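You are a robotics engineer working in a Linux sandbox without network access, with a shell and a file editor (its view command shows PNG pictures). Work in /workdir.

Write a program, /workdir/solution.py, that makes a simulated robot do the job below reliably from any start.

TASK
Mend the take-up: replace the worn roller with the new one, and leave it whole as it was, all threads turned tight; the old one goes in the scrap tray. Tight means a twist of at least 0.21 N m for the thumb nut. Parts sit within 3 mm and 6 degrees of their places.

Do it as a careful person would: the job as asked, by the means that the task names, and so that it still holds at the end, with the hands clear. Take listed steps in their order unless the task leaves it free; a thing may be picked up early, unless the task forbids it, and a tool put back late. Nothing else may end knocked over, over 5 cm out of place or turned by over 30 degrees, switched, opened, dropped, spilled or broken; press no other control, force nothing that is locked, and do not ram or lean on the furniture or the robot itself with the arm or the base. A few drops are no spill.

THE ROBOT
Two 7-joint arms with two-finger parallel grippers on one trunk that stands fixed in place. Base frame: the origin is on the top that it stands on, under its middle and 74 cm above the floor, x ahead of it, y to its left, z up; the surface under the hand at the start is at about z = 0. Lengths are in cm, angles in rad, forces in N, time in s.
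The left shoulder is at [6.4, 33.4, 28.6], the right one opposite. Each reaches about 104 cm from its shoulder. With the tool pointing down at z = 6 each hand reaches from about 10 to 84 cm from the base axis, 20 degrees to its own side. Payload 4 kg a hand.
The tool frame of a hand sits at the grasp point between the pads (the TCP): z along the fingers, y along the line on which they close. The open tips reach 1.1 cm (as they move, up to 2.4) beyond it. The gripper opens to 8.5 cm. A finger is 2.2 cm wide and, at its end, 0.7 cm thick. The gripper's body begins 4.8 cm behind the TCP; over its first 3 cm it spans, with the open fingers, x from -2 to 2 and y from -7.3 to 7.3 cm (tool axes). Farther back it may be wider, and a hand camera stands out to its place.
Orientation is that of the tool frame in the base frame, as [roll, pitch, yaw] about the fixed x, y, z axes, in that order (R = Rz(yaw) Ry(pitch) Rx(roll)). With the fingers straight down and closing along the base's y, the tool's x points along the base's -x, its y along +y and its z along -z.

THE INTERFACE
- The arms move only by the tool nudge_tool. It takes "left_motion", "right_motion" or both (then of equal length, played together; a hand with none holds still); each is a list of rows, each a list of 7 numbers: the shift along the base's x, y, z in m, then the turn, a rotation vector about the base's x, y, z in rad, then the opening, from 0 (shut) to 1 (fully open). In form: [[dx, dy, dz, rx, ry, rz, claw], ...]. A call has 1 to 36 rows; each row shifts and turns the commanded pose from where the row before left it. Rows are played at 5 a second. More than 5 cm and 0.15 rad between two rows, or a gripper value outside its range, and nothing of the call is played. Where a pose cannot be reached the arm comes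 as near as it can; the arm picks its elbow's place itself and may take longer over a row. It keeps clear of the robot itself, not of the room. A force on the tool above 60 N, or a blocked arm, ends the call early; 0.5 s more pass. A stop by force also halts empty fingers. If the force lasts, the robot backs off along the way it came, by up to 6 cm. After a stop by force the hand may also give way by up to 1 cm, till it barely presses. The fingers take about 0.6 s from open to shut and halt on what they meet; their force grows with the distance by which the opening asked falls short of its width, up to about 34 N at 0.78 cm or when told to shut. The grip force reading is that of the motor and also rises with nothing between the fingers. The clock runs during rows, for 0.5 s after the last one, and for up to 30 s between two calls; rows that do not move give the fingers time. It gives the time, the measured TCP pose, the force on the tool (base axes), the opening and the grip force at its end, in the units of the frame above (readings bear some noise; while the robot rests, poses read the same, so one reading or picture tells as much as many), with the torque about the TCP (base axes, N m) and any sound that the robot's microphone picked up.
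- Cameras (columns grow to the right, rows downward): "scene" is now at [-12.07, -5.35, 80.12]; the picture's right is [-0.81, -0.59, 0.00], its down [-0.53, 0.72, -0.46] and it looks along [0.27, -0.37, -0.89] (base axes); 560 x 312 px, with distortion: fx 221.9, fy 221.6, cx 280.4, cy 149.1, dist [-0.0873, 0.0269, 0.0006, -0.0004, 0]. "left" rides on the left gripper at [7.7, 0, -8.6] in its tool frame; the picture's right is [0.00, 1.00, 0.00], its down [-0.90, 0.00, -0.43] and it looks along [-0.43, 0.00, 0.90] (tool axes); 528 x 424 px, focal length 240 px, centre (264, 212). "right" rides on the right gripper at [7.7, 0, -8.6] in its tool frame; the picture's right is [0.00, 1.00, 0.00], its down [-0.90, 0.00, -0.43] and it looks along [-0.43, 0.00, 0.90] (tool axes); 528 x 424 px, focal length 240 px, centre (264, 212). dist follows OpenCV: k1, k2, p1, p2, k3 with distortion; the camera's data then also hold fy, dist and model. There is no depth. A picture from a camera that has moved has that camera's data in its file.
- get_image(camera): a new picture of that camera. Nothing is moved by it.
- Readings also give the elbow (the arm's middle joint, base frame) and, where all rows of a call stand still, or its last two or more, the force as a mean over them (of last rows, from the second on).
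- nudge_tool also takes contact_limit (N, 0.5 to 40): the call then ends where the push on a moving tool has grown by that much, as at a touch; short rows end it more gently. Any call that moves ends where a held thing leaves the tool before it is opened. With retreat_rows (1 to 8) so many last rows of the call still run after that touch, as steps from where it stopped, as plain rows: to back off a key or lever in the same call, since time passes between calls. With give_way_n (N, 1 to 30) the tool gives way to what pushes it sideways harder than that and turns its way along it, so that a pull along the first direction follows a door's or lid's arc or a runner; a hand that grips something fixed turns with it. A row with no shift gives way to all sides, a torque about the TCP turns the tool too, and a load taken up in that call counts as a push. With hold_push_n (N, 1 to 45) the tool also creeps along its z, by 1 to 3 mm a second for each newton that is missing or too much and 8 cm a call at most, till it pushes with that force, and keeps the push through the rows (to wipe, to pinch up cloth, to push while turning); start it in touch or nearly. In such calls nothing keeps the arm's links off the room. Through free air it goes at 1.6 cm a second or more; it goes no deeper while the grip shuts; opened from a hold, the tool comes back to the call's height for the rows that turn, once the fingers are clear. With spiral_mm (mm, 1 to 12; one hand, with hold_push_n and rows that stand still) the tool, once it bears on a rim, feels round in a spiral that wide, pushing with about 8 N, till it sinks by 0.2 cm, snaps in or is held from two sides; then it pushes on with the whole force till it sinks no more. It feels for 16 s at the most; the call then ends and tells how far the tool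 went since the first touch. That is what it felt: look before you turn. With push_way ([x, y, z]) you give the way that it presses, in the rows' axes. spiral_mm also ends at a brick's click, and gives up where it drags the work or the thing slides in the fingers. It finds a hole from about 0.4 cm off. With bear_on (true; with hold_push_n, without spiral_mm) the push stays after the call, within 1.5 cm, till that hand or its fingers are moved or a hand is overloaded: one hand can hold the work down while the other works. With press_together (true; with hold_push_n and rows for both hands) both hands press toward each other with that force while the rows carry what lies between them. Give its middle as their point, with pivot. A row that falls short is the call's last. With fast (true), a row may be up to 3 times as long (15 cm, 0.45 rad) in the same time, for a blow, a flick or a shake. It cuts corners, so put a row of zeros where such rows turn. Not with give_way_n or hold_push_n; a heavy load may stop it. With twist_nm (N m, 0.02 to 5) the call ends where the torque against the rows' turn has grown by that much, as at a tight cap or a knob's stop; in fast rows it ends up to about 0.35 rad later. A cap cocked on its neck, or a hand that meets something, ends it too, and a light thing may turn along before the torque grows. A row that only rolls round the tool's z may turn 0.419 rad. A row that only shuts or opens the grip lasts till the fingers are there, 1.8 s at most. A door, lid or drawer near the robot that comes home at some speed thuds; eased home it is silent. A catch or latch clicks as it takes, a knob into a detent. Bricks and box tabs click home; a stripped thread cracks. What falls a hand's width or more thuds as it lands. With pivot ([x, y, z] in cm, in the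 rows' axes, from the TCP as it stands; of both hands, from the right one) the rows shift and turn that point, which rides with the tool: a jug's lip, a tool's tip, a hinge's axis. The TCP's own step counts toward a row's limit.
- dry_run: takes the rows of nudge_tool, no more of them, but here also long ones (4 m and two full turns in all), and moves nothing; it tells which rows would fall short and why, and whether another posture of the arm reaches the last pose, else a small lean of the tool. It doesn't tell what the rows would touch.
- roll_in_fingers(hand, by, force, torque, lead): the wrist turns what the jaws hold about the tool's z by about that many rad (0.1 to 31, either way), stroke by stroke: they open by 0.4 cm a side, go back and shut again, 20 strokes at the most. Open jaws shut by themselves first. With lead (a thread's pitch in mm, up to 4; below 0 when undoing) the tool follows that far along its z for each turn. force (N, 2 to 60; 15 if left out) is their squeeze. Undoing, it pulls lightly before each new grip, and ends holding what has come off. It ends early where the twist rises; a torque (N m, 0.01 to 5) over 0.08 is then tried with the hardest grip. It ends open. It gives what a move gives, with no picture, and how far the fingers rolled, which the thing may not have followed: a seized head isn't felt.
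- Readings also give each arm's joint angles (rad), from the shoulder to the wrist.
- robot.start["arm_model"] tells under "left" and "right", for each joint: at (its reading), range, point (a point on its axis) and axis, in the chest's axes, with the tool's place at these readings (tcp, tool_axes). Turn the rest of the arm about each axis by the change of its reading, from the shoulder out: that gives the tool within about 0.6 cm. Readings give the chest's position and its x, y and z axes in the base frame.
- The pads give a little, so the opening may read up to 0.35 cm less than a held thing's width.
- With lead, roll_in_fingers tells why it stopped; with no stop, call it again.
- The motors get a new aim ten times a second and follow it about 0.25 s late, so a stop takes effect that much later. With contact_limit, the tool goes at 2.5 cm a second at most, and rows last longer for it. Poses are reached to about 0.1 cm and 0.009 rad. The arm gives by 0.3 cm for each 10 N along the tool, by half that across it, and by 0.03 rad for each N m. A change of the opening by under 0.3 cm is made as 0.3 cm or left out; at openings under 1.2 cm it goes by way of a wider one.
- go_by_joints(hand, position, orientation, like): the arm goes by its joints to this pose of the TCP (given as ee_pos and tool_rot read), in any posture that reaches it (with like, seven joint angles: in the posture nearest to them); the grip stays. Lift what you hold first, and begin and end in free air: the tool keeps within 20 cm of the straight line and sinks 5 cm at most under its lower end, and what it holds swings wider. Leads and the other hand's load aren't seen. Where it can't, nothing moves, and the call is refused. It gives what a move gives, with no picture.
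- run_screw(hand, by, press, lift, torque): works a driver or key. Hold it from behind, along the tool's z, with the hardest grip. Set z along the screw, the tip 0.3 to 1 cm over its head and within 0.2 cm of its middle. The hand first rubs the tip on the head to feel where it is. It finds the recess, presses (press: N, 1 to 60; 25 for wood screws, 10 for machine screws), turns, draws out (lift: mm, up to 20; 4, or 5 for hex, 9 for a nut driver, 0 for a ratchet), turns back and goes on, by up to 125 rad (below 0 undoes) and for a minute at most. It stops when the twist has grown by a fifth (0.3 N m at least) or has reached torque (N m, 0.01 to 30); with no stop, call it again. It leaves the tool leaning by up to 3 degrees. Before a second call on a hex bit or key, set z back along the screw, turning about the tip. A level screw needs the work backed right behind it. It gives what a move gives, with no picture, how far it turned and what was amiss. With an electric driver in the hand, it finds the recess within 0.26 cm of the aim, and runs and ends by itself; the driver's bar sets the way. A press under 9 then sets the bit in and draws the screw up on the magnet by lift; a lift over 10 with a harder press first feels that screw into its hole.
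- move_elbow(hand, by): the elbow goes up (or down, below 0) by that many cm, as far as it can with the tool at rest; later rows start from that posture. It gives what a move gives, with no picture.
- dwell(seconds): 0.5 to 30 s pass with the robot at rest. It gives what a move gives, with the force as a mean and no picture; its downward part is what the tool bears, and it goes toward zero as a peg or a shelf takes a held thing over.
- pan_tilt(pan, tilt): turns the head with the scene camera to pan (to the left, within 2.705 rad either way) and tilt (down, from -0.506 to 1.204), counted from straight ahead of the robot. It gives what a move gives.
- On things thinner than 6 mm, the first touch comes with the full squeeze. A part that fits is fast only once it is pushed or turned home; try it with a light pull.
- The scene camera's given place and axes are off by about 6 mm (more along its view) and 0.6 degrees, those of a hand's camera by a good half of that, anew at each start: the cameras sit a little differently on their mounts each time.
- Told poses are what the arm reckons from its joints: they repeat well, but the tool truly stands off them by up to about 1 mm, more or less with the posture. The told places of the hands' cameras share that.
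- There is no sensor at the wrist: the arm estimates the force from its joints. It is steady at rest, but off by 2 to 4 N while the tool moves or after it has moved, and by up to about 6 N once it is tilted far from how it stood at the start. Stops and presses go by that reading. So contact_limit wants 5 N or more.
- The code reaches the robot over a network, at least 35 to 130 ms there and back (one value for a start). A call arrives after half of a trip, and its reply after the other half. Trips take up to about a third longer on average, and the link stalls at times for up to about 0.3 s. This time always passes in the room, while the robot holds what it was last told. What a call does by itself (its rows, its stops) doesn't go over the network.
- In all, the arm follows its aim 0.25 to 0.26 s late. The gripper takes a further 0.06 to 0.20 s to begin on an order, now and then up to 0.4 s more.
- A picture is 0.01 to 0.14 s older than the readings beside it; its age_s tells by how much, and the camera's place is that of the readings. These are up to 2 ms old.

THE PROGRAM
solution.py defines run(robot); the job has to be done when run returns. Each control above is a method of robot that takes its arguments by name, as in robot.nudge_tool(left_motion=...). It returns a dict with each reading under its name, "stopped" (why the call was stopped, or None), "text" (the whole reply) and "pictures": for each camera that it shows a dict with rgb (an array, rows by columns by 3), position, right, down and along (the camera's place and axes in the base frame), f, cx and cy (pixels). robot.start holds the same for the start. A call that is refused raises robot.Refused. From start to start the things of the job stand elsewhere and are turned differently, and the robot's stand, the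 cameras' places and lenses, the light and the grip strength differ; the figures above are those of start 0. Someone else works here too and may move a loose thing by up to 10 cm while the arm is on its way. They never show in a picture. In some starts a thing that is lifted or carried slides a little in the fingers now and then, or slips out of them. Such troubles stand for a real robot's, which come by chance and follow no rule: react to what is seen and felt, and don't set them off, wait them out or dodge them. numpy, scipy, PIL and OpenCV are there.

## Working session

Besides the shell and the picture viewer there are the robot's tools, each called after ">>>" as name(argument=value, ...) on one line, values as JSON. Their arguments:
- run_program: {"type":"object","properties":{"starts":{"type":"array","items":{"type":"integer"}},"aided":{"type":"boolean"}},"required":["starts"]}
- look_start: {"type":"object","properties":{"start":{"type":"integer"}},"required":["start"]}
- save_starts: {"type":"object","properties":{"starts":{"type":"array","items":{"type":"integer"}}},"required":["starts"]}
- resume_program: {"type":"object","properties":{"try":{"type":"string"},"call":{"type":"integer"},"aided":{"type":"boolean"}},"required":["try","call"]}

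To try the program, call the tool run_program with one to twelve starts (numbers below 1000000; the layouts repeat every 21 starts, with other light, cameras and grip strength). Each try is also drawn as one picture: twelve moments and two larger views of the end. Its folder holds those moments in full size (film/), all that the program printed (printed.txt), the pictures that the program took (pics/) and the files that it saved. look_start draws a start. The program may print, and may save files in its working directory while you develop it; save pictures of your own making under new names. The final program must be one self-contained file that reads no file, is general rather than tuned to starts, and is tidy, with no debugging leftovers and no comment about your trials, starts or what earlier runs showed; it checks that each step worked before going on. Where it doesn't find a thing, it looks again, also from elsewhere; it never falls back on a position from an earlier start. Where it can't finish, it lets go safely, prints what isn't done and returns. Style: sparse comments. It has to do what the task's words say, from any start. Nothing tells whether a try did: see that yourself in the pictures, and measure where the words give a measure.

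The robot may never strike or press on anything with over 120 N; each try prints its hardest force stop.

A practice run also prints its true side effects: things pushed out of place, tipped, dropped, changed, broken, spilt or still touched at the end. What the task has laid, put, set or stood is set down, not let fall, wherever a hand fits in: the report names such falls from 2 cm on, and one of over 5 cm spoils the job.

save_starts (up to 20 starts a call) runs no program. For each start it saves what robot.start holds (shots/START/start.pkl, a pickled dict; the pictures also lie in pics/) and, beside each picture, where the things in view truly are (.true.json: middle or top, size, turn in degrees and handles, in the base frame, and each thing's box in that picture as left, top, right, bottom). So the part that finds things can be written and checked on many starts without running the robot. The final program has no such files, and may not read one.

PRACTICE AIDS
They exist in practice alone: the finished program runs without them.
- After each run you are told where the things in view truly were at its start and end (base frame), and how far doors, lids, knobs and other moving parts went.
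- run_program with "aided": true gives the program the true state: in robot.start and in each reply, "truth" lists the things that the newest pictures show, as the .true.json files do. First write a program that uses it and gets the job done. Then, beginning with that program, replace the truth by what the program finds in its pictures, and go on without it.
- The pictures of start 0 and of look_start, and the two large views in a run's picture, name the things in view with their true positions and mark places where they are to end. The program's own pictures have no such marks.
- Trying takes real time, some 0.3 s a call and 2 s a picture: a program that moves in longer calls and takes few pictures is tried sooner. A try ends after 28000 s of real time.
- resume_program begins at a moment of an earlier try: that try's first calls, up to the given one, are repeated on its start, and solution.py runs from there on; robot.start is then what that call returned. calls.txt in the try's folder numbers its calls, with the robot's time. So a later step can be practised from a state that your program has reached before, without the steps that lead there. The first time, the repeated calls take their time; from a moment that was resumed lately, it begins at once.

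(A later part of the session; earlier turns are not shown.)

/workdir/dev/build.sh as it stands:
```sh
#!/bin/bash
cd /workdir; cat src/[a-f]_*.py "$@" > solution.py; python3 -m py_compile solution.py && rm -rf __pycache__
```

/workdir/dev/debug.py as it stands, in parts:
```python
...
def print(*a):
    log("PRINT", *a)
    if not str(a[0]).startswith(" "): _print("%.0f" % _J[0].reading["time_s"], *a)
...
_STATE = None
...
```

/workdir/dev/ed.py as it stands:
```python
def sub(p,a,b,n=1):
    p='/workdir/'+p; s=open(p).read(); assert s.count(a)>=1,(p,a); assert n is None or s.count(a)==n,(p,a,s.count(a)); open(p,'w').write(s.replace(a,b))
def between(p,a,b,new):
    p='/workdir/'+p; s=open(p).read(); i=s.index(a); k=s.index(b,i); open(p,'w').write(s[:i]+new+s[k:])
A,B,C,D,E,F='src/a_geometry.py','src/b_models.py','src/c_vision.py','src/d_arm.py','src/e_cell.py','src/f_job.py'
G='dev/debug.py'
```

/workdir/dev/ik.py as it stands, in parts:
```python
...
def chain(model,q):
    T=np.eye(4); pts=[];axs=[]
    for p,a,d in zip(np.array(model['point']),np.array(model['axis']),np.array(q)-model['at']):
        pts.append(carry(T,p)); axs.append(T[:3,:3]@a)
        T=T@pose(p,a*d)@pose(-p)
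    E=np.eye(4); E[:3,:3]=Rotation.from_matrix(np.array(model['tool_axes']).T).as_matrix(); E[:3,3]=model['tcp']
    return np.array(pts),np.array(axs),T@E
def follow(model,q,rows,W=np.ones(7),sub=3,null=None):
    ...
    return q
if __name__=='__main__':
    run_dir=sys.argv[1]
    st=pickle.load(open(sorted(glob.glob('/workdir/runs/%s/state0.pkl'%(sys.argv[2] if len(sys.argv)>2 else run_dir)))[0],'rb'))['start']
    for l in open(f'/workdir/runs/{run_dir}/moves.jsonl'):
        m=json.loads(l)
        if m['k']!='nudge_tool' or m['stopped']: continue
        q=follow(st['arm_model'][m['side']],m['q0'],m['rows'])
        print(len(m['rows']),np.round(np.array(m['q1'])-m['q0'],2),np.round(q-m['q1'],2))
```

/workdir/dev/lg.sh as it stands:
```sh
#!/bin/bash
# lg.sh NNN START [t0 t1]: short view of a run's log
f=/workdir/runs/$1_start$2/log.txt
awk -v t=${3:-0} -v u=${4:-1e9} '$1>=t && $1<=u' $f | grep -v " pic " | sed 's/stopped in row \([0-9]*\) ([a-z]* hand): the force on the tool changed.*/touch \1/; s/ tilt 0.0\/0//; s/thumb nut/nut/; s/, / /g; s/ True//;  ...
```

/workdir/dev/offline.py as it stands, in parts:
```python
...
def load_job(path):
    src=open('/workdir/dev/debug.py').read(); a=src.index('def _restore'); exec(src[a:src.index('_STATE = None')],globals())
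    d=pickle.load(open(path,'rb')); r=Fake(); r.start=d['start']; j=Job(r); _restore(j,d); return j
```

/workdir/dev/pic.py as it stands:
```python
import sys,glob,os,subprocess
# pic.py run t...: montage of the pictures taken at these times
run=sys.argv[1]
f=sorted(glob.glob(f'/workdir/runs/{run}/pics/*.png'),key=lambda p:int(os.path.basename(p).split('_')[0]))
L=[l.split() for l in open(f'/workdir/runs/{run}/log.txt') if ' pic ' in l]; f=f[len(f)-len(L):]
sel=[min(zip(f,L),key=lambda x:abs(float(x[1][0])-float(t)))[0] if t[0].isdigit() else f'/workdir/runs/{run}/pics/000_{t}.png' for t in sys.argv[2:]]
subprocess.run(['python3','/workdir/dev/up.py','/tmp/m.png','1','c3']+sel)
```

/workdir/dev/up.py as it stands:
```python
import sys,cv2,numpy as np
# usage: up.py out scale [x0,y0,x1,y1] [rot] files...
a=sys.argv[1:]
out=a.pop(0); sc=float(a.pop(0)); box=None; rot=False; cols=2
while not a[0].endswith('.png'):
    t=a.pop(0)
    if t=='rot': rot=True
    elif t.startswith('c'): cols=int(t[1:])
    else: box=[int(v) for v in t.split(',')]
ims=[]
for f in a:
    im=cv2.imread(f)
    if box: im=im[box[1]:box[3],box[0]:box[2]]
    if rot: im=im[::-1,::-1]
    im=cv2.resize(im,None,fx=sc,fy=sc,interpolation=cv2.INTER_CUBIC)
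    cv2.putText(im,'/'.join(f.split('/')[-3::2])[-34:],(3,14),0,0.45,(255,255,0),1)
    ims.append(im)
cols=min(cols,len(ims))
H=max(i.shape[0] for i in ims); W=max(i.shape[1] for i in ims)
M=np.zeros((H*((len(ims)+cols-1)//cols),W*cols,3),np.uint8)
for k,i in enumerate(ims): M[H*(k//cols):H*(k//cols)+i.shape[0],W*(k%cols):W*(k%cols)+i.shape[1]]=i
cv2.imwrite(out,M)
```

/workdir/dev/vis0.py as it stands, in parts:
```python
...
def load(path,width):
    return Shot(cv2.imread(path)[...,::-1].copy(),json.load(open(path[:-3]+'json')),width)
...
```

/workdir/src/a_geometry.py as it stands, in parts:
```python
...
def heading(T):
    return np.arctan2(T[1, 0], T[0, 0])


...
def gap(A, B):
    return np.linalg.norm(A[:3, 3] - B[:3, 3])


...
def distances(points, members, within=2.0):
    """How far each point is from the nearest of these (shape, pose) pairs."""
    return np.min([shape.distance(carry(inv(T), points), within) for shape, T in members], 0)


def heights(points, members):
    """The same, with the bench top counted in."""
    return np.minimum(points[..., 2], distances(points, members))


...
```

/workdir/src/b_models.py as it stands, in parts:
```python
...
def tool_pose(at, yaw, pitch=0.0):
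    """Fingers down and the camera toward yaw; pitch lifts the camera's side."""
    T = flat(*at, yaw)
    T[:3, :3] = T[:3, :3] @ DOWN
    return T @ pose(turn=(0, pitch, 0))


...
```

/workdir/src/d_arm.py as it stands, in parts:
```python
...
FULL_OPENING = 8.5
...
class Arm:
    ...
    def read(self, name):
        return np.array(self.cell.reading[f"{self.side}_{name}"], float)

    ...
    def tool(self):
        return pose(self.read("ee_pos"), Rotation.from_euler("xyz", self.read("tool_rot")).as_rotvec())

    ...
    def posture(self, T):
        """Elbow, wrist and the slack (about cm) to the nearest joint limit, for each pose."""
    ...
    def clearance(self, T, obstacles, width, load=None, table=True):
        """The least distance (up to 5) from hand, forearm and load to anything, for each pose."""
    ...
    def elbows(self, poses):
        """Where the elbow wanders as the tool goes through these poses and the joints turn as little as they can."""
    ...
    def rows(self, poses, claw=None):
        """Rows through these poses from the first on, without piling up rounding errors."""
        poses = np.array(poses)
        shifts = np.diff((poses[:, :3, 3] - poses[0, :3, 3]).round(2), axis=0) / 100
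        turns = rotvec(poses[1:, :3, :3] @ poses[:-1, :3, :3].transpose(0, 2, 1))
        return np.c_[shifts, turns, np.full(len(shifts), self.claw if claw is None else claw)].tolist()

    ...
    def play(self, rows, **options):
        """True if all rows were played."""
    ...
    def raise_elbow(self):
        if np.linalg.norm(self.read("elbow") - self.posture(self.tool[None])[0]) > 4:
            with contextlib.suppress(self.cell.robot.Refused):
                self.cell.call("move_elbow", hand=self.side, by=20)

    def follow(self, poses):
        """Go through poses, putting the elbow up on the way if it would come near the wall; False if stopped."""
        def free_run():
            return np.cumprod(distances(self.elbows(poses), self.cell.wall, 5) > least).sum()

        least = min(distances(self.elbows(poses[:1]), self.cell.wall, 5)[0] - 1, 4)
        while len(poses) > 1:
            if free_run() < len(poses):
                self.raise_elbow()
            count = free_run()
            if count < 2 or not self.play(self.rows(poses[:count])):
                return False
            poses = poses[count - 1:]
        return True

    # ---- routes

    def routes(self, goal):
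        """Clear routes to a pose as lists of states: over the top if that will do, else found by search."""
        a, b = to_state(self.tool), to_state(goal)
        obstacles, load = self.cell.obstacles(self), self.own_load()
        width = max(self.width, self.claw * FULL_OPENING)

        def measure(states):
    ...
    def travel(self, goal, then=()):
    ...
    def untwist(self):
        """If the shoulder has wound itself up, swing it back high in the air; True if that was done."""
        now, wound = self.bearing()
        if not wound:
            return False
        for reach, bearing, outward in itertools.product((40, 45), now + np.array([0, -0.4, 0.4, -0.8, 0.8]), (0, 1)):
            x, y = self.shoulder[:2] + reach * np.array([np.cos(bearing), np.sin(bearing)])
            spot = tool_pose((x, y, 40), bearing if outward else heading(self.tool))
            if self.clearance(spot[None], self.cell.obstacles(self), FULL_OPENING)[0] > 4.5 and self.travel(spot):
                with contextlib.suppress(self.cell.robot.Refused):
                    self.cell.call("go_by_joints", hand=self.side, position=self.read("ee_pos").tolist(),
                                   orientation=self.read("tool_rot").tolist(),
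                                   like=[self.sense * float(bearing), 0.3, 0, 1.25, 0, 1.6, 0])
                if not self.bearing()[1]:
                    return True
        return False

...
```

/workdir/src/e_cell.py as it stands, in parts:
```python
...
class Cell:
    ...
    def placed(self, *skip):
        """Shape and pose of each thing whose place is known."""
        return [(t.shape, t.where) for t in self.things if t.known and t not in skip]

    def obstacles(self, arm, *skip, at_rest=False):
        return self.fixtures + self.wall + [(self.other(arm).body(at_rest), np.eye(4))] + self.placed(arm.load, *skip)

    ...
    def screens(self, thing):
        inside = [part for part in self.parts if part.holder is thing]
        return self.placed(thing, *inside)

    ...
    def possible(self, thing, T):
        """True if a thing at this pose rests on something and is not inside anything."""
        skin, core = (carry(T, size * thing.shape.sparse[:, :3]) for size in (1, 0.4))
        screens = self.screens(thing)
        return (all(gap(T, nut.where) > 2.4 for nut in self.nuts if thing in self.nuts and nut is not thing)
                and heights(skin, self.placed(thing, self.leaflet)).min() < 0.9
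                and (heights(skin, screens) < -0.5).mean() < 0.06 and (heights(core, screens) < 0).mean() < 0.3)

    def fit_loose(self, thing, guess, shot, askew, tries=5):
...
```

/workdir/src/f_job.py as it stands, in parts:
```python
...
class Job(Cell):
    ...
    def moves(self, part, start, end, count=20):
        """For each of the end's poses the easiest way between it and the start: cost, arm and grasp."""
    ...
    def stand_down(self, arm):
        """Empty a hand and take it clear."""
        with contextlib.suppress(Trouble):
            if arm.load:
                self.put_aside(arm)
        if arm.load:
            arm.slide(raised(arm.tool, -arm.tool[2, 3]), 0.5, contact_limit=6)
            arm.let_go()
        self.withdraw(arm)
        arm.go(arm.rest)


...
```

```bash
cd /workdir; dev/lg.sh 050 445 560 635; echo ====; dev/lg.sh 050 472 705 830; echo ===;  dev/lg.sh 050 468 1050 1130; grep -h ELBOW runs/050_*/log.txt; python3 - <<'E'
import json,glob,numpy as np
R=[json.loads(l) for f in glob.glob('/workdir/runs/050_*/moves.jsonl') for l in open(f)]
F=[r for r in R if r['k']=='follow' and r['ok']]
e=np.array([np.linalg.norm(np.subtract(r['pred'],r['got'])) for r in F]); o=np.array([np.linalg.norm(np.subtract(r['nominal'],r['got'])) for r in F]); w=np.array([r['wall'] for r in F]); en=np.array([r['end'] for r in F])
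print(len(F),'pred err',np.percentile(e,[50,90,99,100]).round(1),'off nominal',np.percentile(o,[50,90,99,100]).round(1),'wall',np.percentile(w,[0,1,5,20,50]).round(1),np.percentile(en,[0,1,5,20,50]).round(1))
E
```

```text
 563.5  lift 3.75 35.9
 563.5 call 244  ['heard: thud']
 569.0 DROP new roller follow 19 at [33.5 -50.2 17.8]
 569.0 TROUBLE call 244 the new roller was dropped for practice
 569.0 PRINT Trying again: the new roller was dropped for practice.
 572.8  track new roller False L0.00 at [33.5 -50.2 17.8] err [6.52 5.88 15.73] yaw 0.7 tilt 1.8/90 
 572.8  traces ['0.91 [27.0 -56.0 2.0] 1.0']
 572.8  retire left [1.01 0.53 0.41 0.94 -0.2 1.7 0.38] [-2.0 -3.0 -0.0]
 582.0  traces ['0.93 [27.0 -56.0 2.0] 1.0']
 582.0  HUNT new roller at [26.9 -56.0 2.1] err [-0.12 0.1 0.01] yaw -0.1 tilt 0.0/90  
 582.0 PLAN call 252 new roller right tilt 0.0 to [20.0 10.0 2.1] None 
 582.0  retire left [1.01 0.53 0.41 0.94 -0.2 1.7 0.38] [-2.0 -3.0 -0.0]
 593.0  track new roller L0.93 at [26.9 -56.0 2.1] err [-0.13 0.13 0.01] yaw 0.0 tilt 0.0/90 
 596.8  track new roller L0.93 at [26.8 -56.0 2.1] err [-0.15 0.14 0.01] yaw 0.0 tilt 0.0/90 
 604.1  lift 3.75 35.4
 617.6  track new roller L0.89 at [19.8 10.1 4.5] err [0.02 0.09 0.0] yaw 0.1 tilt 0.4/90 rel [0.14 0.06 1.3]
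 619.0 call 271 touch 8
 621.3  lower [-0.02 0.04 0.01] [0.3 0.7 -1.9]
 625.1  track new roller L0.93 at [20.0 10.1 2.1] err [0.02 0.06 0.01] yaw 0.2 tilt 0.0/90 
 625.1 PLAN call 275 new roller left tilt 0.0 to [13.3 -16.7 3.7] take-up 
 625.1 dry short: row 6 (row 6: joint 1 at its end (1 is at the shoulder); short by 8.1 cm and 0.349 rad; another posture of the 
 625.1  go right False [45.0 -66.0 38.0] off 84.63 elbow [4.0 -8.0 63.0]
 625.1  retire right False [-1.56 -0.62 -2.56 1.77 -0.43 0.87 2.34] [-9.0 4.0 -2.0]
 625.1  retire left [1.01 0.53 0.41 0.94 -0.2 1.7 0.38] [-2.0 -3.0 -0.0]
 625.1 dry short: row 6 (row 6: joint 1 at its end (1 is at the shoulder); short by 8.1 cm and 0.349 rad; another posture of the 
 625.1  go right False [45.0 -66.0 38.0] off 84.63 elbow [4.0 -8.0 63.0]
 625.1  retire right False [-1.56 -0.62 -2.56 1.77 -0.43 0.87 2.34] [-9.0 4.0 -2.0]
 625.1 TROUBLE call 287 the right arm cannot get out of the way
 625.1 PRINT Trying again: the right arm cannot get out of the way.
 628.0  track new roller L0.93 at [20.0 10.1 2.1] err [0.02 0.06 0.01] yaw 0.2 tilt 0.0/90 
 628.0 PLAN call 289 new roller left tilt 0.0 to [13.3 -16.7 3.7] take-up 
 628.0 dry short: row 6 (row 6: joint 1 at its end (1 is at the shoulder); short by 8.1 cm and 0.349 rad; another posture of the 
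 628.0  go right False [45.0 -66.0 38.0] off 84.64 elbow [4.0 -8.0 63.0]
 628.0  retire right False [-1.56 -0.62 -2.56 1.77 -0.43 0.87 2.34] [-9.0 4.0 -2.0]
 628.0  retire left [1.01 0.53 0.41 0.94 -0.2 1.7 0.38] [-2.0 -3.0 -0.0]
 628.0 dry short: row 6 (row 6: joint 1 at its end (1 is at the shoulder); short by 8.1 cm and 0.349 rad; another posture of the 
 628.0  go right False [45.0 -66.0 38.0] off 84.64 elbow [4.0 -8.0 63.0]
 628.0  retire right False [-1.56 -0.62 -2.56 1.77 -0.43 0.87 2.34] [-9.0 4.0 -2.0]
 628.0 TROUBLE call 301 the right arm cannot get out of the way
 628.0 PRINT Trying again: the right arm cannot get out of the way.
 631.1  track new roller L0.92 at [20.0 10.1 2.1] err [0.02 0.06 0.01] yaw 0.2 tilt 0.0/90 
 631.1 PLAN call 303 new roller left tilt 0.0 to [13.3 -16.7 3.7] take-up 
 631.1 dry short: row 6 (row 6: joint 1 at its end (1 is at the shoulder); short by 8.1 cm and 0.349 rad; another posture of the 
 631.1  go right False [45.0 -66.0 38.0] off 84.63 elbow [4.0 -8.0 63.0]
 631.1  retire right False [-1.56 -0.62 -2.56 1.77 -0.43 0.87 2.34] [-9.0 4.0 -2.0]
 631.1  retire left [1.01 0.53 0.41 0.94 -0.2 1.7 0.38] [-2.0 -3.0 -0.0]
 631.1 dry short: row 6 (row 6: joint 1 at its end (1 is at the shoulder); short by 8.1 cm and 0.349 rad; another posture of the 
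 631.1  go right False [45.0 -66.0 38.0] off 84.63 elbow [4.0 -8.0 63.0]
 631.1  retire right False [-1.56 -0.62 -2.56 1.77 -0.43 0.87 2.34] [-9.0 4.0 -2.0]
 631.1 TROUBLE call 315 the right arm cannot get out of the way
 631.1 PRINT Trying again: the right arm cannot get out of the way.
====
 706.7  lift 3.19 35.2
 706.7 call 358  ['heard: thud']
 713.9 DROP second nut follow 29 at [13.1 -10.5 15.7]
 713.9 TROUBLE call 358 the second nut was dropped for practice
 713.9 PRINT Trying again: the second nut was dropped for practice.
 717.6  track second nut False L0.00 at [13.1 -10.5 15.7] err [-19.7 2.6 14.05] yaw -15.7 tilt 1.9/90 
 717.6  traces ['0.64 [30.0 -27.0 4.0] 0.8' '0.50 [4.0 -3.0 1.0] 1.0']
 717.6  retire right [-0.7 0.59 0.08 0.8 -0.05 1.75 0.24] [0.0 0.0 -0.0]
 739.0  traces ['0.60 [31.0 -30.0 3.0] -1.0']
 739.0  retire right [-0.7 0.6 0.08 0.8 -0.05 1.75 0.24] [0.0 0.0 -0.0]
 756.5  traces ['0.65 [30.0 -30.0 3.0] -1.0']
 756.5  retire right [-0.7 0.59 0.08 0.8 -0.05 1.75 0.24] [0.0 0.0 -0.0]
 772.8  traces ['0.65 [30.0 -30.0 2.0] -1.0']
 772.8  retire right [-0.7 0.59 0.08 0.8 -0.05 1.75 0.24] [0.0 0.0 -0.0]
 789.9  traces ['0.63 [30.0 -30.0 3.0] -1.0']
 789.9  retire right [-0.7 0.59 0.08 0.8 -0.05 1.75 0.24] [0.0 0.0 -0.0]
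 811.0  traces ['0.81 [3.0 -3.0 1.0] -0.0' '0.75 [5.0 -1.0 1.0] 0.0']
 811.0  retire right [-0.7 0.59 0.08 0.8 -0.05 1.75 0.24] [0.0 0.0 -0.0]
 826.8  traces ['0.71 [3.0 -4.0 2.0] -0.3']
 826.8  HUNT second nut at [2.5 -3.8 2.1] err [-30.3 9.29 0.49] yaw 14.5 tilt 107.4/90 ASKEW 
 826.8 TROUBLE call 386 no arm can take the second nut where it has to go
 826.8 PRINT Stopped: no arm can take the second nut where it has to go. Not done: screw the second thumb nut on tight; screw the first thumb nut on tight.
===
1052.3 DROP second nut follow 6 at [22.1 -2.0 4.7]
1052.3 TROUBLE call 464 the second nut was dropped for practice
1052.3 PRINT Trying again: the second nut was dropped for practice.
1052.3 call 465  ['hardest press of base trunk or arm so far: 34 N']
1053.3 call 466  ['hardest press of base trunk or arm so far: 34 N']
1055.1 call 467  ['hardest press of base trunk or arm so far: 34 N']
1056.2  track second nut False L0.24 at [22.1 -2.0 4.7] err [-3.32 0.67 3.61] yaw -10.5 tilt 146.6/180 
1056.2  traces ['0.82 [25.0 -3.0 1.0] -1.0' '0.67 [31.0 -8.0 3.0] -0.3']
1056.2  retire right [-0.68 0.5 0.27 0.96 -0.13 1.7 -0.14] [2.0 1.0 -0.0]
1056.2 call 470  ['hardest press of base trunk or arm so far: 34 N']
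1074.7 call 471  ['hardest press of base trunk or arm so far: 34 N']
1075.8  traces ['0.77 [25.0 -3.0 1.0] -1.0']
1075.8  HUNT second nut at [25.4 -2.7 1.1] err [-0.0 0.02 0.0] yaw 0.2 tilt 180.0/180  
1075.8 PLAN call 472 second nut left tilt 35.0 to [24.0 12.0 1.5] None 2
1075.8  retire right [-0.68 0.5 0.27 0.96 -0.13 1.7 -0.14] [2.0 1.0 -0.0]
1075.8 call 473  ['hardest press of base trunk or arm so far: 34 N']
1087.9 call 475 stopped in row 2 (left hand): the arm was blocked (upper arm on something outside); the command ['the left upper arm leant on something up to 69 N' 'hardest press of base tru
1091.9 TROUBLE call 475 the left arm was stopped on its way
1091.9 PRINT Trying again: the left arm was stopped on its way.
1091.9 call 476  ['hardest press of base trunk or arm so far: 67 N']
1093.0  track second nut L0.79 at [25.4 -2.7 1.1] err [-0.03 0.01 0.0] yaw 0.2 tilt 180.0/180 
1093.0 PLAN call 477 second nut left tilt 35.0 to [26.0 6.0 1.5] None 2
1093.0  retire right [-0.68 0.5 0.27 0.96 -0.13 1.7 -0.14] [2.0 1.0 -0.0]
1093.0 call 478  ['hardest press of base trunk or arm so far: 67 N']
1105.0 call 480  ['hardest press of base trunk or arm so far: 67 N']
1113.2 call 481  ['hardest press of base trunk or arm so far: 67 N']
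1115.1 call 482  ['hardest press of base trunk or arm so far: 67 N']
1116.2  track second nut L0.78 at [25.4 -2.7 1.1] err [0.0 0.04 0.0] yaw 0.2 tilt 180.0/180 
1116.2 call 484  ['hardest press of base trunk or arm so far: 67 N']
1120.6 call 485  ['hardest press of base trunk or arm so far: 67 N']
1121.7  track second nut L0.80 at [25.4 -2.7 1.1] err [0.01 0.01 0.0] yaw 0.2 tilt 180.0/180 
1121.7 call 487  ['hardest press of base trunk or arm so far: 67 N']
1124.4 call 488  ['hardest press of base trunk or arm so far: 67 N']
1126.1 call 489  ['hardest press of base trunk or arm so far: 67 N']
1127.9 call 490  ['hardest press of base trunk or arm so far: 67 N']
1129.3  lift 3.2 34.6
1129.3 call 492  ['hardest press of base trunk or arm so far: 67 N']
1026.2 ELBOW left [12.0, 14.0, 66.0] [12.0, 14.0, 66.0] wall 26.5
1030.8 ELBOW left [33.0, 24.0, 60.0] [19.0, 16.0, 65.0] wall 4.3
514 pred err [ 0.2  0.4  4.9 15.7] off nominal [ 4.3 11.4 20.9 24.3] wall [-2.1  5.8  9.5 15.8 25.6] [ 4.7  8.  14.1 21.7 30. ]
```

```bash
cd /workdir && grep -c UNTWIST runs/04[467]_*/log.txt runs/050_*/log.txt | grep -v ":0"; dev/lg.sh 050 468 1015 1050; python3 - <<'E'
import json,glob,numpy as np
for f in sorted(glob.glob('/workdir/runs/050_*/moves.jsonl')):
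    R=[json.loads(l) for l in open(f)]
    for i,r in enumerate(R):
        if r['k']=='follow' and (np.linalg.norm(np.subtract(r['pred'],r['got']))>2.5 or not r['ok']):
            m=R[i-1]; print(f[-20:-12],r['t'],r['side'],r['ok'],r['n'],np.round(r['pred']),np.round(r['got']),np.round(r['nominal']),round(r['wall'],1),np.round(m['q0'],2),np.round(m['q1'],2))
E
python3 dev/pic.py 050_start472 717 811 826 >/dev/null 2>&1
```

```text
runs/046_start128/log.txt:1
runs/046_start218/log.txt:1
runs/046_start292/log.txt:1
1026.2 ELBOW left [12.0 14.0 66.0] [12.0 14.0 66.0] wall 26.5
1026.2 call 451  ['the left upper arm leant on something up to 34 N' 'hardest press of base trunk or arm so far: 33 N']
1030.8 ELBOW left [33.0 24.0 60.0] [19.0 16.0 65.0] wall 4.3
1030.8 call 452  ['the left upper arm leant on something up to 34 N' 'hardest press of base trunk or arm so far: 34 N']
1033.6 call 453  ['hardest press of base trunk or arm so far: 34 N']
1036.6 call 454  ['hardest press of base trunk or arm so far: 34 N']
1037.7  track second nut L0.87 at [21.1 -9.3 1.1] err [0.01 0.02 0.0] yaw 1.0 tilt 180.0/180 
1037.7 call 456  ['hardest press of base trunk or arm so far: 34 N']
1041.0 call 457  ['hardest press of base trunk or arm so far: 34 N']
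1042.1  track second nut L0.89 at [21.1 -9.3 1.1] err [0.04 0.0 0.0] yaw 1.0 tilt 180.0/180 
1042.1 call 459  ['hardest press of base trunk or arm so far: 34 N']
1044.8 call 460  ['hardest press of base trunk or arm so far: 34 N']
1046.5 call 461  ['hardest press of base trunk or arm so far: 34 N']
1048.3 call 462  ['hardest press of base trunk or arm so far: 34 N']
1049.7  lift 3.2 33.8
1049.7 call 464  ['hardest press of base trunk or arm so far: 34 N']
start441 1129.5 right True 35 [ 27. -23.  64.] [ 22. -18.  65.] [ 21. -17.  65.] 34.8 [-0.66  0.46  0.14  1.02 -0.06  1.66  0.26] [ 0.78  0.55 -0.02  2.26  0.87  0.79  0.44]
start441 1515.3 left True 29 [-5.  1. 53.] [-3.  3. 56.] [10.  7. 61.] 26.9 [ 2.41  0.5   1.02  2.   -0.28  0.34 -0.38] [ 1.87  0.83  1.05  1.15 -0.7   1.5  -2.13]
start445 616.6 right True 55 [ 1. -3. 58.] [ 5. -5. 60.] [14. -8. 62.] 33.7 [-1.17 -0.28 -2.05  2.1  -0.2   0.89  2.56] [-1.61 -0.72 -2.64  1.81 -0.5   0.74  2.39]
start454 740.8 left True 8 [16. 22. 68.] [19. 23. 67.] [14. 20. 68.] 14.1 [ 1.26  0.16 -0.17  1.7   0.03  1.29  0.92] [ 0.68  0.4  -0.42  2.17 -0.23  0.65  1.85]
start454 1185.1 right True 17 [ 25. -16.  62.] [14. -7. 61.] [ 22. -14.  63.] 37.9 [-0.59  0.51  0.17  0.94 -0.09  1.69  0.2 ] [ 1.29  0.7   0.61  2.01  0.09  0.95 -2.35]
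start468 508.3 left True 14 [-8.  6. 58.] [-6.  7. 60.] [ 9. 10. 64.] 32.2 [ 2.11  0.35  0.78  1.74 -0.27  1.16 -0.46] [ 2.02  0.73  0.94  1.72 -0.38  0.98 -1.39]
start468 976.7 left True 16 [-17.   7.  52.] [-4.  7. 60.] [ 4.  7. 61.] 35.9 [ 1.78  0.63  0.59  1.39 -0.36  1.23 -0.18] [ 1.96  0.71  0.48  1.94  0.49  0.68 -2.08]
start468 1036.6 left True 32 [43. 17. 42.] [34. 11. 51.] [28.  6. 53.] -2.1 [ 0.76  0.56 -0.23  1.92 -0.48  0.58  1.62] [ 0.68  1.01 -0.42  1.22 -0.08  1.4   2.36]
start468 1091.9 left False 42 [-16.   1.  45.] [32. 24. 60.] [14. 18. 67.] 18.9 [ 0.9   0.46 -0.2   1.82  0.12  0.88  2.37] [ 0.36  0.73 -1.14  1.8   0.76  1.12  1.78]
start468 1203.5 left True 8 [-8.  4. 56.] [-3.  5. 58.] [ 8.  6. 61.] 27.9 [ 1.41  0.45  0.61  2.12 -0.43  0.7  -1.28] [ 1.9   0.77  0.61  1.83  0.11  0.99 -2.22]
start472 559.0 left True 21 [29. -1. 39.] [32.  2. 40.] [31.  1. 40.] 14.7 [ 1.74  0.9   0.78  1.69 -1.02  0.42 -0.64] [ 0.9   1.29 -0.04  0.42 -0.36  1.1  -0.07]
```

View /tmp/m.png

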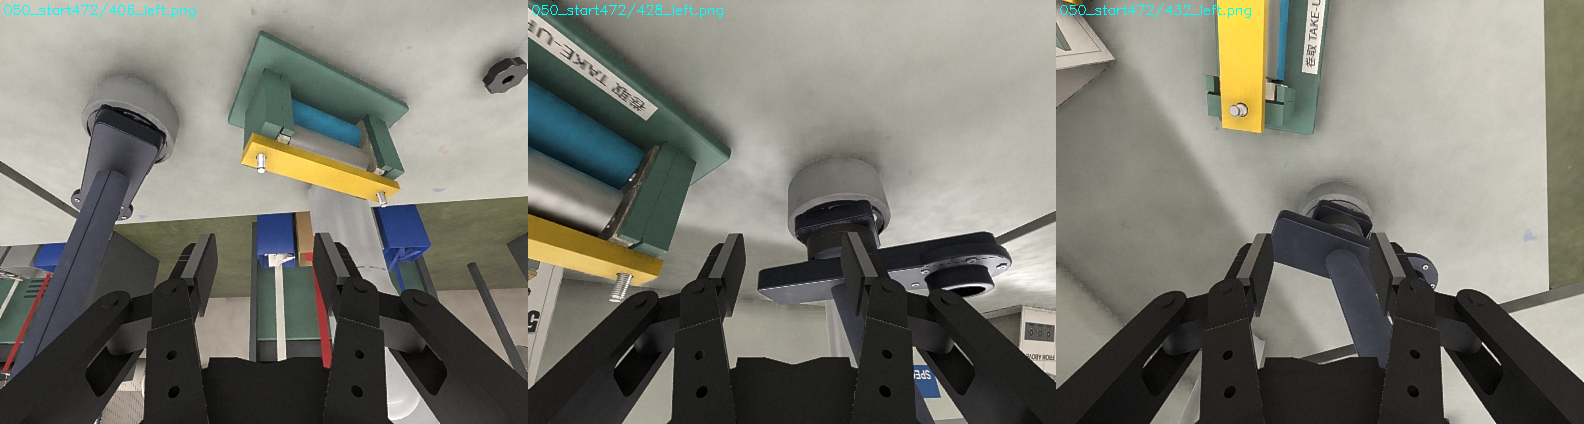

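```bash
cd /workdir && export OMP_NUM_THREADS=1 OPENBLAS_NUM_THREADS=1 && cat > /tmp/ikfit.py <<'E'
import sys; sys.argv=['x']
src=open('/workdir/dev/ik.py').read(); exec(src[:src.index("if __name__")])
M=[]
for d in sorted(glob.glob('/workdir/runs/050_*')):
    st=pickle.load(open(d+'/state0.pkl','rb'))['start']
    for l in open(d+'/moves.jsonl'):
        m=json.loads(l)
        if m['k']=='nudge_tool' and len(m['rows'])>7 and np.abs(np.array(m['rows'])[:,:3]).max()>0.02:
            m['model']=st['arm_model'][m['side']]; m['d']=d[-8:]; M.append(m)
print(len(M))
out=[]
for m in M:
    if m['stopped']: continue
    q=follow(m['model'],m['q0'],m['rows'],sub=1); out.append((np.abs(q-m['q1']).max(),m,q))
out.sort(key=lambda x:-x[0]); print(np.percentile([o[0] for o in out],[50,75,90,97]).round(3))
for e,m,q in out[:14]:
    qs=np.array([follow(m['model'],m['q0'],m['rows'][:k],sub=1) for k in range(0,len(m['rows'])+1,3)])
    print(m['d'],m['t'],m['side'],round(e,2),np.round(q-m['q1'],2),'min|q2| %.2f min|q6| %.2f maxq4 %.2f max|q7| %.2f max|q1| %.2f'%(np.abs(qs[:,1]).min(),np.abs(qs[:,5]).min(),qs[:,3].max(),np.abs(qs[:,6]).max(),np.abs(qs[:,0]).max()))
m=[m for m in M if m['d']=='start468' and 1080<m['t']<1092]
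for x in m:
    print(x['t'],x['q0'],x['q1'],x['stopped'])
    for k in range(0,len(x['rows'])+1,4): print(k,follow(x['model'],x['q0'],x['rows'][:k],sub=2).round(2))
E
python3 /tmp/ikfit.py
```

```text
275
[0.013 0.019 0.034 0.059]
start454 1185.1 right 0.77 [-0.54 -0.06 -0.77 -0.03  0.43  0.14 -0.5 ] min|q2| 0.07 min|q6| 0.85 maxq4 2.20 max|q7| 2.85 max|q1| 0.76
start472 559.0 left 0.53 [ 0.09  0.01  0.52 -0.01 -0.53  0.09  0.09] min|q2| 0.87 min|q6| 0.42 maxq4 1.75 max|q7| 1.30 max|q1| 2.07
start441 1129.5 right 0.39 [-0.29  0.05 -0.39 -0.01  0.14  0.17 -0.17] min|q2| 0.16 min|q6| 0.79 maxq4 2.40 max|q7| 1.94 max|q1| 0.66
start445 616.6 right 0.27 [ 0.16 -0.08  0.27 -0.01 -0.23  0.11  0.19] min|q2| 0.28 min|q6| 0.85 maxq4 2.10 max|q7| 3.20 max|q1| 1.45
start441 1515.3 left 0.24 [ 0.06  0.1   0.24 -0.   -0.18  0.11  0.1 ] min|q2| 0.49 min|q6| 0.34 maxq4 2.00 max|q7| 2.04 max|q1| 2.52
start441 1277.5 right 0.08 [ 0.08  0.01  0.06  0.    0.01 -0.01 -0.03] min|q2| 0.02 min|q6| 0.70 maxq4 2.42 max|q7| 1.80 max|q1| 0.86
start445 503.2 left 0.08 [ 0.02  0.02  0.08 -0.   -0.05  0.02  0.02] min|q2| 0.13 min|q6| 1.12 maxq4 2.09 max|q7| 0.66 max|q1| 2.15
start468 883.5 left 0.08 [-0.06 -0.01 -0.08 -0.    0.06 -0.01 -0.06] min|q2| 0.11 min|q6| 0.64 maxq4 2.17 max|q7| 1.28 max|q1| 1.41
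start465 377.6 left 0.06 [ 0.01  0.04  0.06 -0.   -0.05  0.04  0.04] min|q2| 0.68 min|q6| 1.41 maxq4 1.52 max|q7| 1.76 max|q1| 1.85
start454 1247.5 left 0.06 [ 0.01  0.    0.02  0.   -0.06 -0.01  0.05] min|q2| 0.42 min|q6| 0.29 maxq4 1.69 max|q7| 1.11 max|q1| 1.65
start451 656.4 left 0.06 [-0.05  0.01 -0.06 -0.01  0.03  0.01 -0.03] min|q2| 0.01 min|q6| 0.59 maxq4 2.30 max|q7| 0.34 max|q1| 0.98
start445 457.2 left 0.06 [ 0.02  0.03  0.06  0.   -0.04  0.03  0.03] min|q2| 0.77 min|q6| 1.28 maxq4 1.53 max|q7| 1.38 max|q1| 2.03
start449 113.7 left 0.05 [ 0.04 -0.    0.05  0.01 -0.01 -0.    0.01] min|q2| 0.16 min|q6| 1.17 maxq4 1.69 max|q7| 0.66 max|q1| 1.20
start465 987.1 right 0.05 [ 0.02  0.01  0.05  0.01 -0.03  0.    0.02] min|q2| 0.01 min|q6| 0.85 maxq4 2.22 max|q7| 2.67 max|q1| 1.75
```

```bash
cd /workdir && export OMP_NUM_THREADS=1 OPENBLAS_NUM_THREADS=1 && cat > /tmp/ikfit2.py <<'E'
import sys; sys.argv=['x']
src=open('/workdir/dev/ik.py').read(); exec(src[:src.index("if __name__")])
d='/workdir/runs/050_start468'
st=pickle.load(open(d+'/state0.pkl','rb'))['start']
for l in open(d+'/moves.jsonl'):
    x=json.loads(l)
    if x['k']!='follow' and (1085<x['t']<1092 or 1025<x['t']<1037):
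        print(x['t'],x['k'],len(x['rows']),np.round(x['q0'],2),np.round(x['q1'],2),x['elbow'],(x['stopped'] or '')[:30])
        for k in range(3,len(x['rows'])+1,3): q=follow(st['arm_model']['left'],x['q0'],x['rows'][:k],sub=2); print('   ',k,q.round(2),(chain(st['arm_model']['left'],q)[0][3]+(0,0,28.6)).round())
E
python3 /tmp/ikfit2.py
```

```text
1026.2 nudge_tool 1 [ 1.29  0.48  0.04  1.75 -0.02  0.9  -1.25] [ 1.29  0.48  0.04  1.75 -0.02  0.9  -1.25] [11.92, 14.3, 65.78] 
1030.8 nudge_tool 19 [ 1.29  0.48  0.04  1.75 -0.02  0.9  -1.25] [ 0.34  0.74 -0.89  1.91  0.38  0.55  0.84] [32.8, 24.29, 59.89] 
    3 [ 1.27  0.48 -0.03  1.79  0.09  0.83 -1.01] [12. 15. 66.]
    6 [ 1.21  0.47 -0.1   1.86  0.18  0.72 -0.74] [13. 16. 66.]
    9 [ 1.1   0.45 -0.2   1.94  0.24  0.59 -0.43] [15. 17. 66.]
    12 [ 0.9   0.47 -0.36  1.99  0.27  0.47 -0.06] [18. 19. 66.]
    15 [ 0.63  0.54 -0.6   2.    0.29  0.42  0.35] [24. 21. 65.]
    18 [ 0.39  0.69 -0.83  1.94  0.35  0.5   0.72] [31. 24. 61.]
1033.6 move_elbow 0 [ 0.34  0.74 -0.89  1.91  0.38  0.55  0.84] [ 0.76  0.56 -0.23  1.92 -0.48  0.58  1.62] [22.7, 17.99, 64.19] 
1036.6 nudge_tool 12 [ 0.76  0.56 -0.23  1.92 -0.48  0.58  1.62] [ 0.68  1.01 -0.42  1.22 -0.08  1.4   2.36] [34.02, 11.3, 51.19] 
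    3 [ 0.64  0.68 -0.32  1.77 -0.39  0.78  1.9 ] [27. 18. 61.]
    6 [ 0.62  0.82 -0.37  1.55 -0.26  1.03  2.11] [31. 16. 58.]
    9 [ 0.66  0.96 -0.4   1.3  -0.13  1.3   2.29] [34. 13. 53.]
    12 [ 0.68  1.01 -0.41  1.21 -0.09  1.4   2.36] [34. 11. 51.]
1087.9 nudge_tool 1 [ 0.9   0.46 -0.2   1.82  0.12  0.88  2.37] [ 0.9   0.46 -0.2   1.82  0.12  0.88  2.37] [17.91, 18.89, 66.4] 
1091.9 nudge_tool 36 [ 0.9   0.46 -0.2   1.82  0.12  0.88  2.37] [ 0.36  0.73 -1.14  1.8   0.76  1.12  1.78] [32.1, 24.1, 60.39] stopped in row 2 (left hand): 
    3 [ 0.93  0.47 -0.13  1.79  0.02  0.91  2.11] [18. 18. 66.]
    6 [ 0.95  0.46 -0.07  1.81 -0.09  0.91  1.86] [17. 18. 66.]
    9 [ 0.96  0.44 -0.01  1.86 -0.2   0.85  1.61] [17. 19. 67.]
    12 [ 0.99  0.39  0.05  1.94 -0.31  0.75  1.36] [15. 20. 67.]
    15 [ 1.07  0.34  0.11  2.05 -0.4   0.6   1.08] [13. 21. 68.]
    18 [ 1.24  0.3   0.23  2.15 -0.41  0.44  0.69] [11. 21. 69.]
    21 [ 1.59  0.29  0.49  2.21 -0.31  0.32  0.15] [ 6. 21. 69.]
    24 [ 2.04  0.39  0.89  2.22 -0.23  0.32 -0.38] [-1. 18. 67.]
    27 [ 2.29  0.58  1.14  2.13 -0.3   0.48 -0.76] [-9. 15. 63.]
    30 [ 2.36  0.8   1.27  1.98 -0.37  0.75 -1.07] [-15.  11.  58.]
    33 [ 2.31  0.98  1.33  1.78 -0.42  1.06 -1.36] [-17.   6.  52.]
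    36 [ 2.23  1.07  1.35  1.63 -0.44  1.28 -1.55] [-16.   3.  48.]
```

```bash
cd /workdir && python3 - <<'E'
exec(open('/workdir/dev/ed.py').read())
between(D,'    def follow(self, poses):','    # ---- routes','''    def follow(self, poses):
        """Go through poses, and put the elbow up again wherever it would wander far; False if stopped."""
        while True:
            up = self.posture(poses)[0]
            off = np.linalg.norm(self.elbows(poses) - up, axis=1)
            allowed = np.maximum(np.minimum(distances(up, self.cell.wall, 30) / 2, 14), off[0] + 3)
            count = max(np.cumprod(off < allowed).sum(), 2)
            if not self.play(self.rows(poses[:count])):
                return False
            if count >= len(poses):
                return True
            poses = poses[count - 1:]
            self.raise_elbow()

''')
between(D,'        for reach, bearing, outward in','                with contextlib','''        bearings = now + np.array([0, -0.4, 0.4, -0.8, 0.8, -1.2, 1.2])
        for reach, bearing, outward in itertools.product((40, 45, 32, 52), bearings, (0, 1)):
            x, y = self.shoulder[:2] + reach * np.array([np.cos(bearing), np.sin(bearing)])
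            spot = tool_pose((x, y, 40), bearing if outward else heading(self.tool))
            room, off_robot = (self.clearance(spot[None], things, FULL_OPENING)[0]
                               for things in (self.cell.wall + self.cell.placed(self.load), self.cell.obstacles(self)))
            if room > 4.5 and off_robot > 2 and self.travel(spot):
''')
sub(E,'''        screens = self.screens(thing)
        return (all(gap(T, nut.where) > 2.4 for nut in self.nuts if thing in self.nuts and nut is not thing)
''','''        screens, twins = self.screens(thing), [nut for nut in self.nuts if thing in self.nuts and nut is not thing]
        return (all(np.linalg.norm((T - twin.where)[:2, 3]) > 2 for twin in twins)
''')
sub(E,'''                and (heights(skin, screens) < -0.5).mean() < 0.06 and (heights(core, screens) < 0).mean() < 0.3)''','''                and (heights(skin, screens) < -0.5).mean() < 0.06
                and (heights(core, screens + self.fixtures) < 0).mean() < 0.3)''')
E
awk 'length>120' src/*.py
cat > /tmp/t_un.py <<'E'
exec(open('/workdir/dev/offline.py').read())
j=load_job('/workdir/runs/050_start445/trouble287.pkl'); a=j.arms[1]; print(a.sense,a.bearing(),a.tool[:3,3],j.arms[0].tool[:3,3])
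now=a.bearing()[0]
for reach, bearing, outward in itertools.product((40, 45, 32, 52), now + np.array([0, -0.4, 0.4, -0.8, 0.8, -1.2, 1.2]), (0, 1)):
    x, y = a.shoulder[:2] + reach * np.array([np.cos(bearing), np.sin(bearing)])
    spot = tool_pose((x, y, 40), bearing if outward else heading(a.tool))
    r=[a.clearance(spot[None], t, 8.5)[0] for t in (j.wall+j.placed(), j.obstacles(a))]
    if r[0]>4.5: print(reach,round(bearing,1),outward,np.round([x,y]),np.round(r,1),a.posture(spot[None])[2].round(1), r[1]>2 and next(a.routes(spot),None) is not None)
j=load_job('/workdir/runs/050_start472/trouble386.pkl'); print(j.possible(j.nuts[1],j.nuts[1].T))
j=load_job('/workdir/runs/048_start424/trouble566.pkl'); print(j.possible(j.nuts[1],j.nuts[1].T))
E
python3 /tmp/t_un.py | head -40
```

```text
1 (np.float64(1.2534437267402805), np.True_) [20.19  9.91 11.41] [41.96 -4.85 37.96]
40 1.3 0 [18.  5.] [ 5.  -2.5] [6.8] False
40 1.3 1 [18.  5.] [ 5.  -2.5] [6.8] False
40 0.9 0 [32. -3.] [ 5.  -5.4] [6.8] False
40 0.9 1 [32. -3.] [ 5.  -5.4] [6.8] False
40 1.7 0 [3. 7.] [5.  4.2] [6.8] True
40 1.7 1 [3. 7.] [5.  3.9] [6.8] True
40 0.5 0 [ 42. -15.] [ 5.  -1.6] [4.1] False
40 0.5 1 [ 42. -15.] [ 5.  -1.4] [6.8] False
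40 2.1 0 [-13.   2.] [ 5.  -4.7] [-4.1] False
40 2.1 1 [-13.   2.] [ 5.  -4.7] [-4.1] False
40 0.1 0 [ 46. -31.] [5. 5.] [-3.9] False
40 0.1 1 [ 46. -31.] [5. 5.] [6.8] True
40 2.5 0 [-25.  -8.] [5.  3.9] [-20.1] False
40 2.5 1 [-25.  -8.] [5.  3.9] [-20.1] False
45 1.3 0 [20. 10.] [ 5. -7.] [5.9] False
45 1.3 1 [20. 10.] [ 5. -7.] [5.9] False
45 0.9 0 [36.  1.] [ 5.  -7.4] [5.9] False
45 1.7 0 [ 2. 12.] [5.  3.7] [5.9] True
45 1.7 1 [ 2. 12.] [5.  4.2] [5.9] True
45 0.5 0 [ 46. -13.] [ 5.  -3.5] [4.1] False
45 0.5 1 [ 46. -13.] [ 5.  -3.5] [5.9] False
45 2.1 0 [-15.   7.] [ 5.  -4.2] [-4.1] False
45 2.1 1 [-15.   7.] [ 5.  -4.2] [-4.1] False
45 0.1 0 [ 51. -31.] [5. 5.] [-3.9] False
45 0.1 1 [ 51. -31.] [5. 5.] [5.9] True
45 2.5 0 [-29.  -4.] [5.  3.9] [-20.1] False
45 2.5 1 [-29.  -4.] [5.  3.9] [-20.1] False
32 1.3 0 [16. -3.] [5.  4.8] [7.4] True
32 1.3 1 [16. -3.] [5.  4.8] [7.4] True
32 0.9 0 [27. -9.] [5.  2.2] [7.4] True
32 0.9 1 [27. -9.] [5.  2.2] [7.4] True
32 1.7 0 [ 3. -1.] [5.  1.7] [7.4] False
32 1.7 1 [ 3. -1.] [5.  2.1] [7.4] True
32 0.5 0 [ 35. -19.] [5.  2.4] [4.1] True
32 0.5 1 [ 35. -19.] [5.  2.4] [7.4] True
32 2.1 0 [-9. -5.] [ 5.  -3.7] [-4.1] False
32 2.1 1 [-9. -5.] [ 5.  -1.8] [-4.1] False
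32 0.1 0 [ 38. -31.] [5. 5.] [-3.9] False
32 0.1 1 [ 38. -31.] [5. 5.] [7.4] True
```

```bash
cd /workdir && cat > dev/resume2.sh <<'E'
#!/bin/bash
# resume2.sh runs/NNN_startS/troubleN.pkl step [extra]: go on with that step from a trouble state; readings are the resumed call's
cd /workdir; F=$1; K=$2; shift; shift
python3 - <<P
import base64,zlib,pickle
d=pickle.load(open('$F','rb')); d['step']=$K
open('/tmp/state.py','w').write('import base64 as _b, zlib as _z\n_STATE = _pickle.loads(_z.decompress(_b.b64decode(%r)))\n'%base64.b64encode(zlib.compress(pickle.dumps(d)))+'''
_run = run
def run(robot):
    if "left_ee_pos" in robot.start: _STATE["reading"] = {k: v for k, v in robot.start.items() if k not in ("pictures", "truth")}
    _run(robot)
''')
P
dev/build.sh dev/debug.py /tmp/state.py "$@"
E
chmod +x dev/resume2.sh; dev/resume2.sh runs/050_start445/trouble287.pkl 7; sed -n 273,277p runs/050_start445/calls.txt
```

```text
273 624.0 s nudge_tool
274 625.1 s dwell
275 625.1 s get_image
276 625.9 s dry_run
277 625.9 s dry_run
```

>>> resume_program(try="050_start445", call=275, aided=true)

```text
start 445: the program ran to its end; ended at 1103 s after 253 calls; force stops 0; side effects: none; picture: runs/051_start445/film.png
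truly, at the start (base frame, cm): take-up frame middle [13.3, -16.7, 6.5], turned -16.0 degrees; new roller middle [38.0, -45.9, 2.1], turned -32.0 degrees; steel roller middle [13.3, -16.7, 7.9], turned -16.0 degrees; bridge bar middle [13.3, -16.7, 10.7], turned -16.0 degrees; thumb nut middle [6.1, -14.6, 12.4], turned -16.0 degrees; thumb nut middle [20.5, -18.8, 12.4], turned -16.0 degrees; scrap tray top [47.2, -39.0, 0.4], turned -45.0 degrees; take-up leaflet middle [51.6, -16.9, 13.3], turned -43.0 degrees; scrap tray middle [47.2, -39.0, 1.4], turned -45.0 degrees
truly, at the end (base frame, cm): take-up frame middle [13.3, -16.7, 6.5], turned -17.0 degrees; new roller middle [13.3, -16.7, 3.7], turned -16.0 degrees; steel roller middle [13.3, -16.7, 7.9], turned -17.0 degrees; bridge bar middle [13.3, -16.7, 10.7], turned -17.0 degrees; thumb nut middle [6.1, -14.6, 12.4], turned -81.0 degrees; thumb nut middle [20.4, -18.9, 12.4], turned 84.0 degrees; worn roller middle [47.4, -39.1, 2.5], turned -45.0 degrees; scrap tray top [47.2, -39.0, 0.4], turned -45.0 degrees; take-up leaflet middle [51.6, -16.9, 13.3], turned -43.0 degrees
1097 The take-up is mended.
```

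```bash
cd /workdir && dev/lg.sh 051 445 | grep -E "UNTW|ELBOW|retire|dry|TROUB|leant"; dev/resume2.sh runs/050_start468/trouble475.pkl 10; sed -n 471,473p runs/050_start468/calls.txt
```

```text
 637.3 ELBOW right [15.0 -44.0 68.0] [10.0 -32.0 70.0] wall 53.1
 640.9 UNTWIST right [-0.66 0.36 -1.08 1.3 0.32 1.65 1.29] [46.0 -31.0 40.0]
 646.6  retire right [-0.8 0.51 -0.2 0.95 0.09 1.68 0.12] [-1.0 -2.0 -0.0]
 687.1  retire right [-0.8 0.52 -0.2 0.95 0.09 1.68 0.12] [-2.0 -2.0 -0.0]
 727.0  retire right [-0.8 0.52 -0.2 0.95 0.09 1.68 0.12] [-2.0 -2.0 -0.0]
 763.9  retire right [-0.8 0.52 -0.2 0.95 0.09 1.68 0.12] [-2.0 -2.0 -0.0]
 804.2  retire right [-0.8 0.52 -0.19 0.95 0.09 1.68 0.12] [-2.0 -2.0 -0.0]
 928.8  retire right [-0.8 0.52 -0.19 0.95 0.09 1.68 0.12] [-2.0 -2.0 -0.0]
 933.0 ELBOW left [8.0 -1.0 54.0] [19.0 7.0 59.0] wall 29.3
 971.3  retire right [-0.8 0.52 -0.19 0.95 0.09 1.68 0.12] [-2.0 -2.0 -0.0]
471 1075.8 s dwell
472 1075.9 s get_image
473 1087.9 s nudge_tool
```

>>> resume_program(try="050_start468", call=472, aided=true)

```text
start 468: the program ran to its end; ended at 1698 s after 326 calls; force stops 0; side effects: none; picture: runs/052_start468/film.png
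truly, at the start (base frame, cm): take-up frame middle [12.8, -19.1, 6.5], turned -56.0 degrees; new roller middle [20.9, -42.7, 2.1], turned -65.0 degrees; steel roller middle [12.8, -19.1, 7.9], turned -56.0 degrees; bridge bar middle [12.8, -19.1, 10.7], turned -56.0 degrees; thumb nut middle [8.6, -12.9, 12.4], turned -56.0 degrees; thumb nut middle [17.0, -25.3, 12.4], turned -56.0 degrees; worn roller middle [12.8, -19.1, 3.7], turned -56.0 degrees; scrap tray top [47.2, -39.0, 0.4], turned -45.0 degrees; take-up leaflet middle [51.6, -18.4, 13.3], turned -48.0 degrees; scrap tray middle [47.2, -39.0, 1.4], turned -45.0 degrees
truly, at the end (base frame, cm): take-up frame middle [12.8, -19.1, 6.5], turned -56.0 degrees; new roller middle [12.8, -19.1, 3.7], turned -56.0 degrees; steel roller middle [12.8, -19.1, 7.9], turned -56.0 degrees; bridge bar middle [12.8, -19.1, 10.7], turned -56.0 degrees; thumb nut middle [8.6, -12.9, 12.4], turned 169.0 degrees; thumb nut middle [17.0, -25.3, 12.4], turned -56.0 degrees; worn roller middle [47.3, -39.0, 2.5], turned -45.0 degrees; scrap tray top [47.2, -39.0, 0.4], turned -45.0 degrees; take-up leaflet middle [51.7, -18.4, 13.3], turned -48.0 degrees
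1693 The take-up is mended.
```

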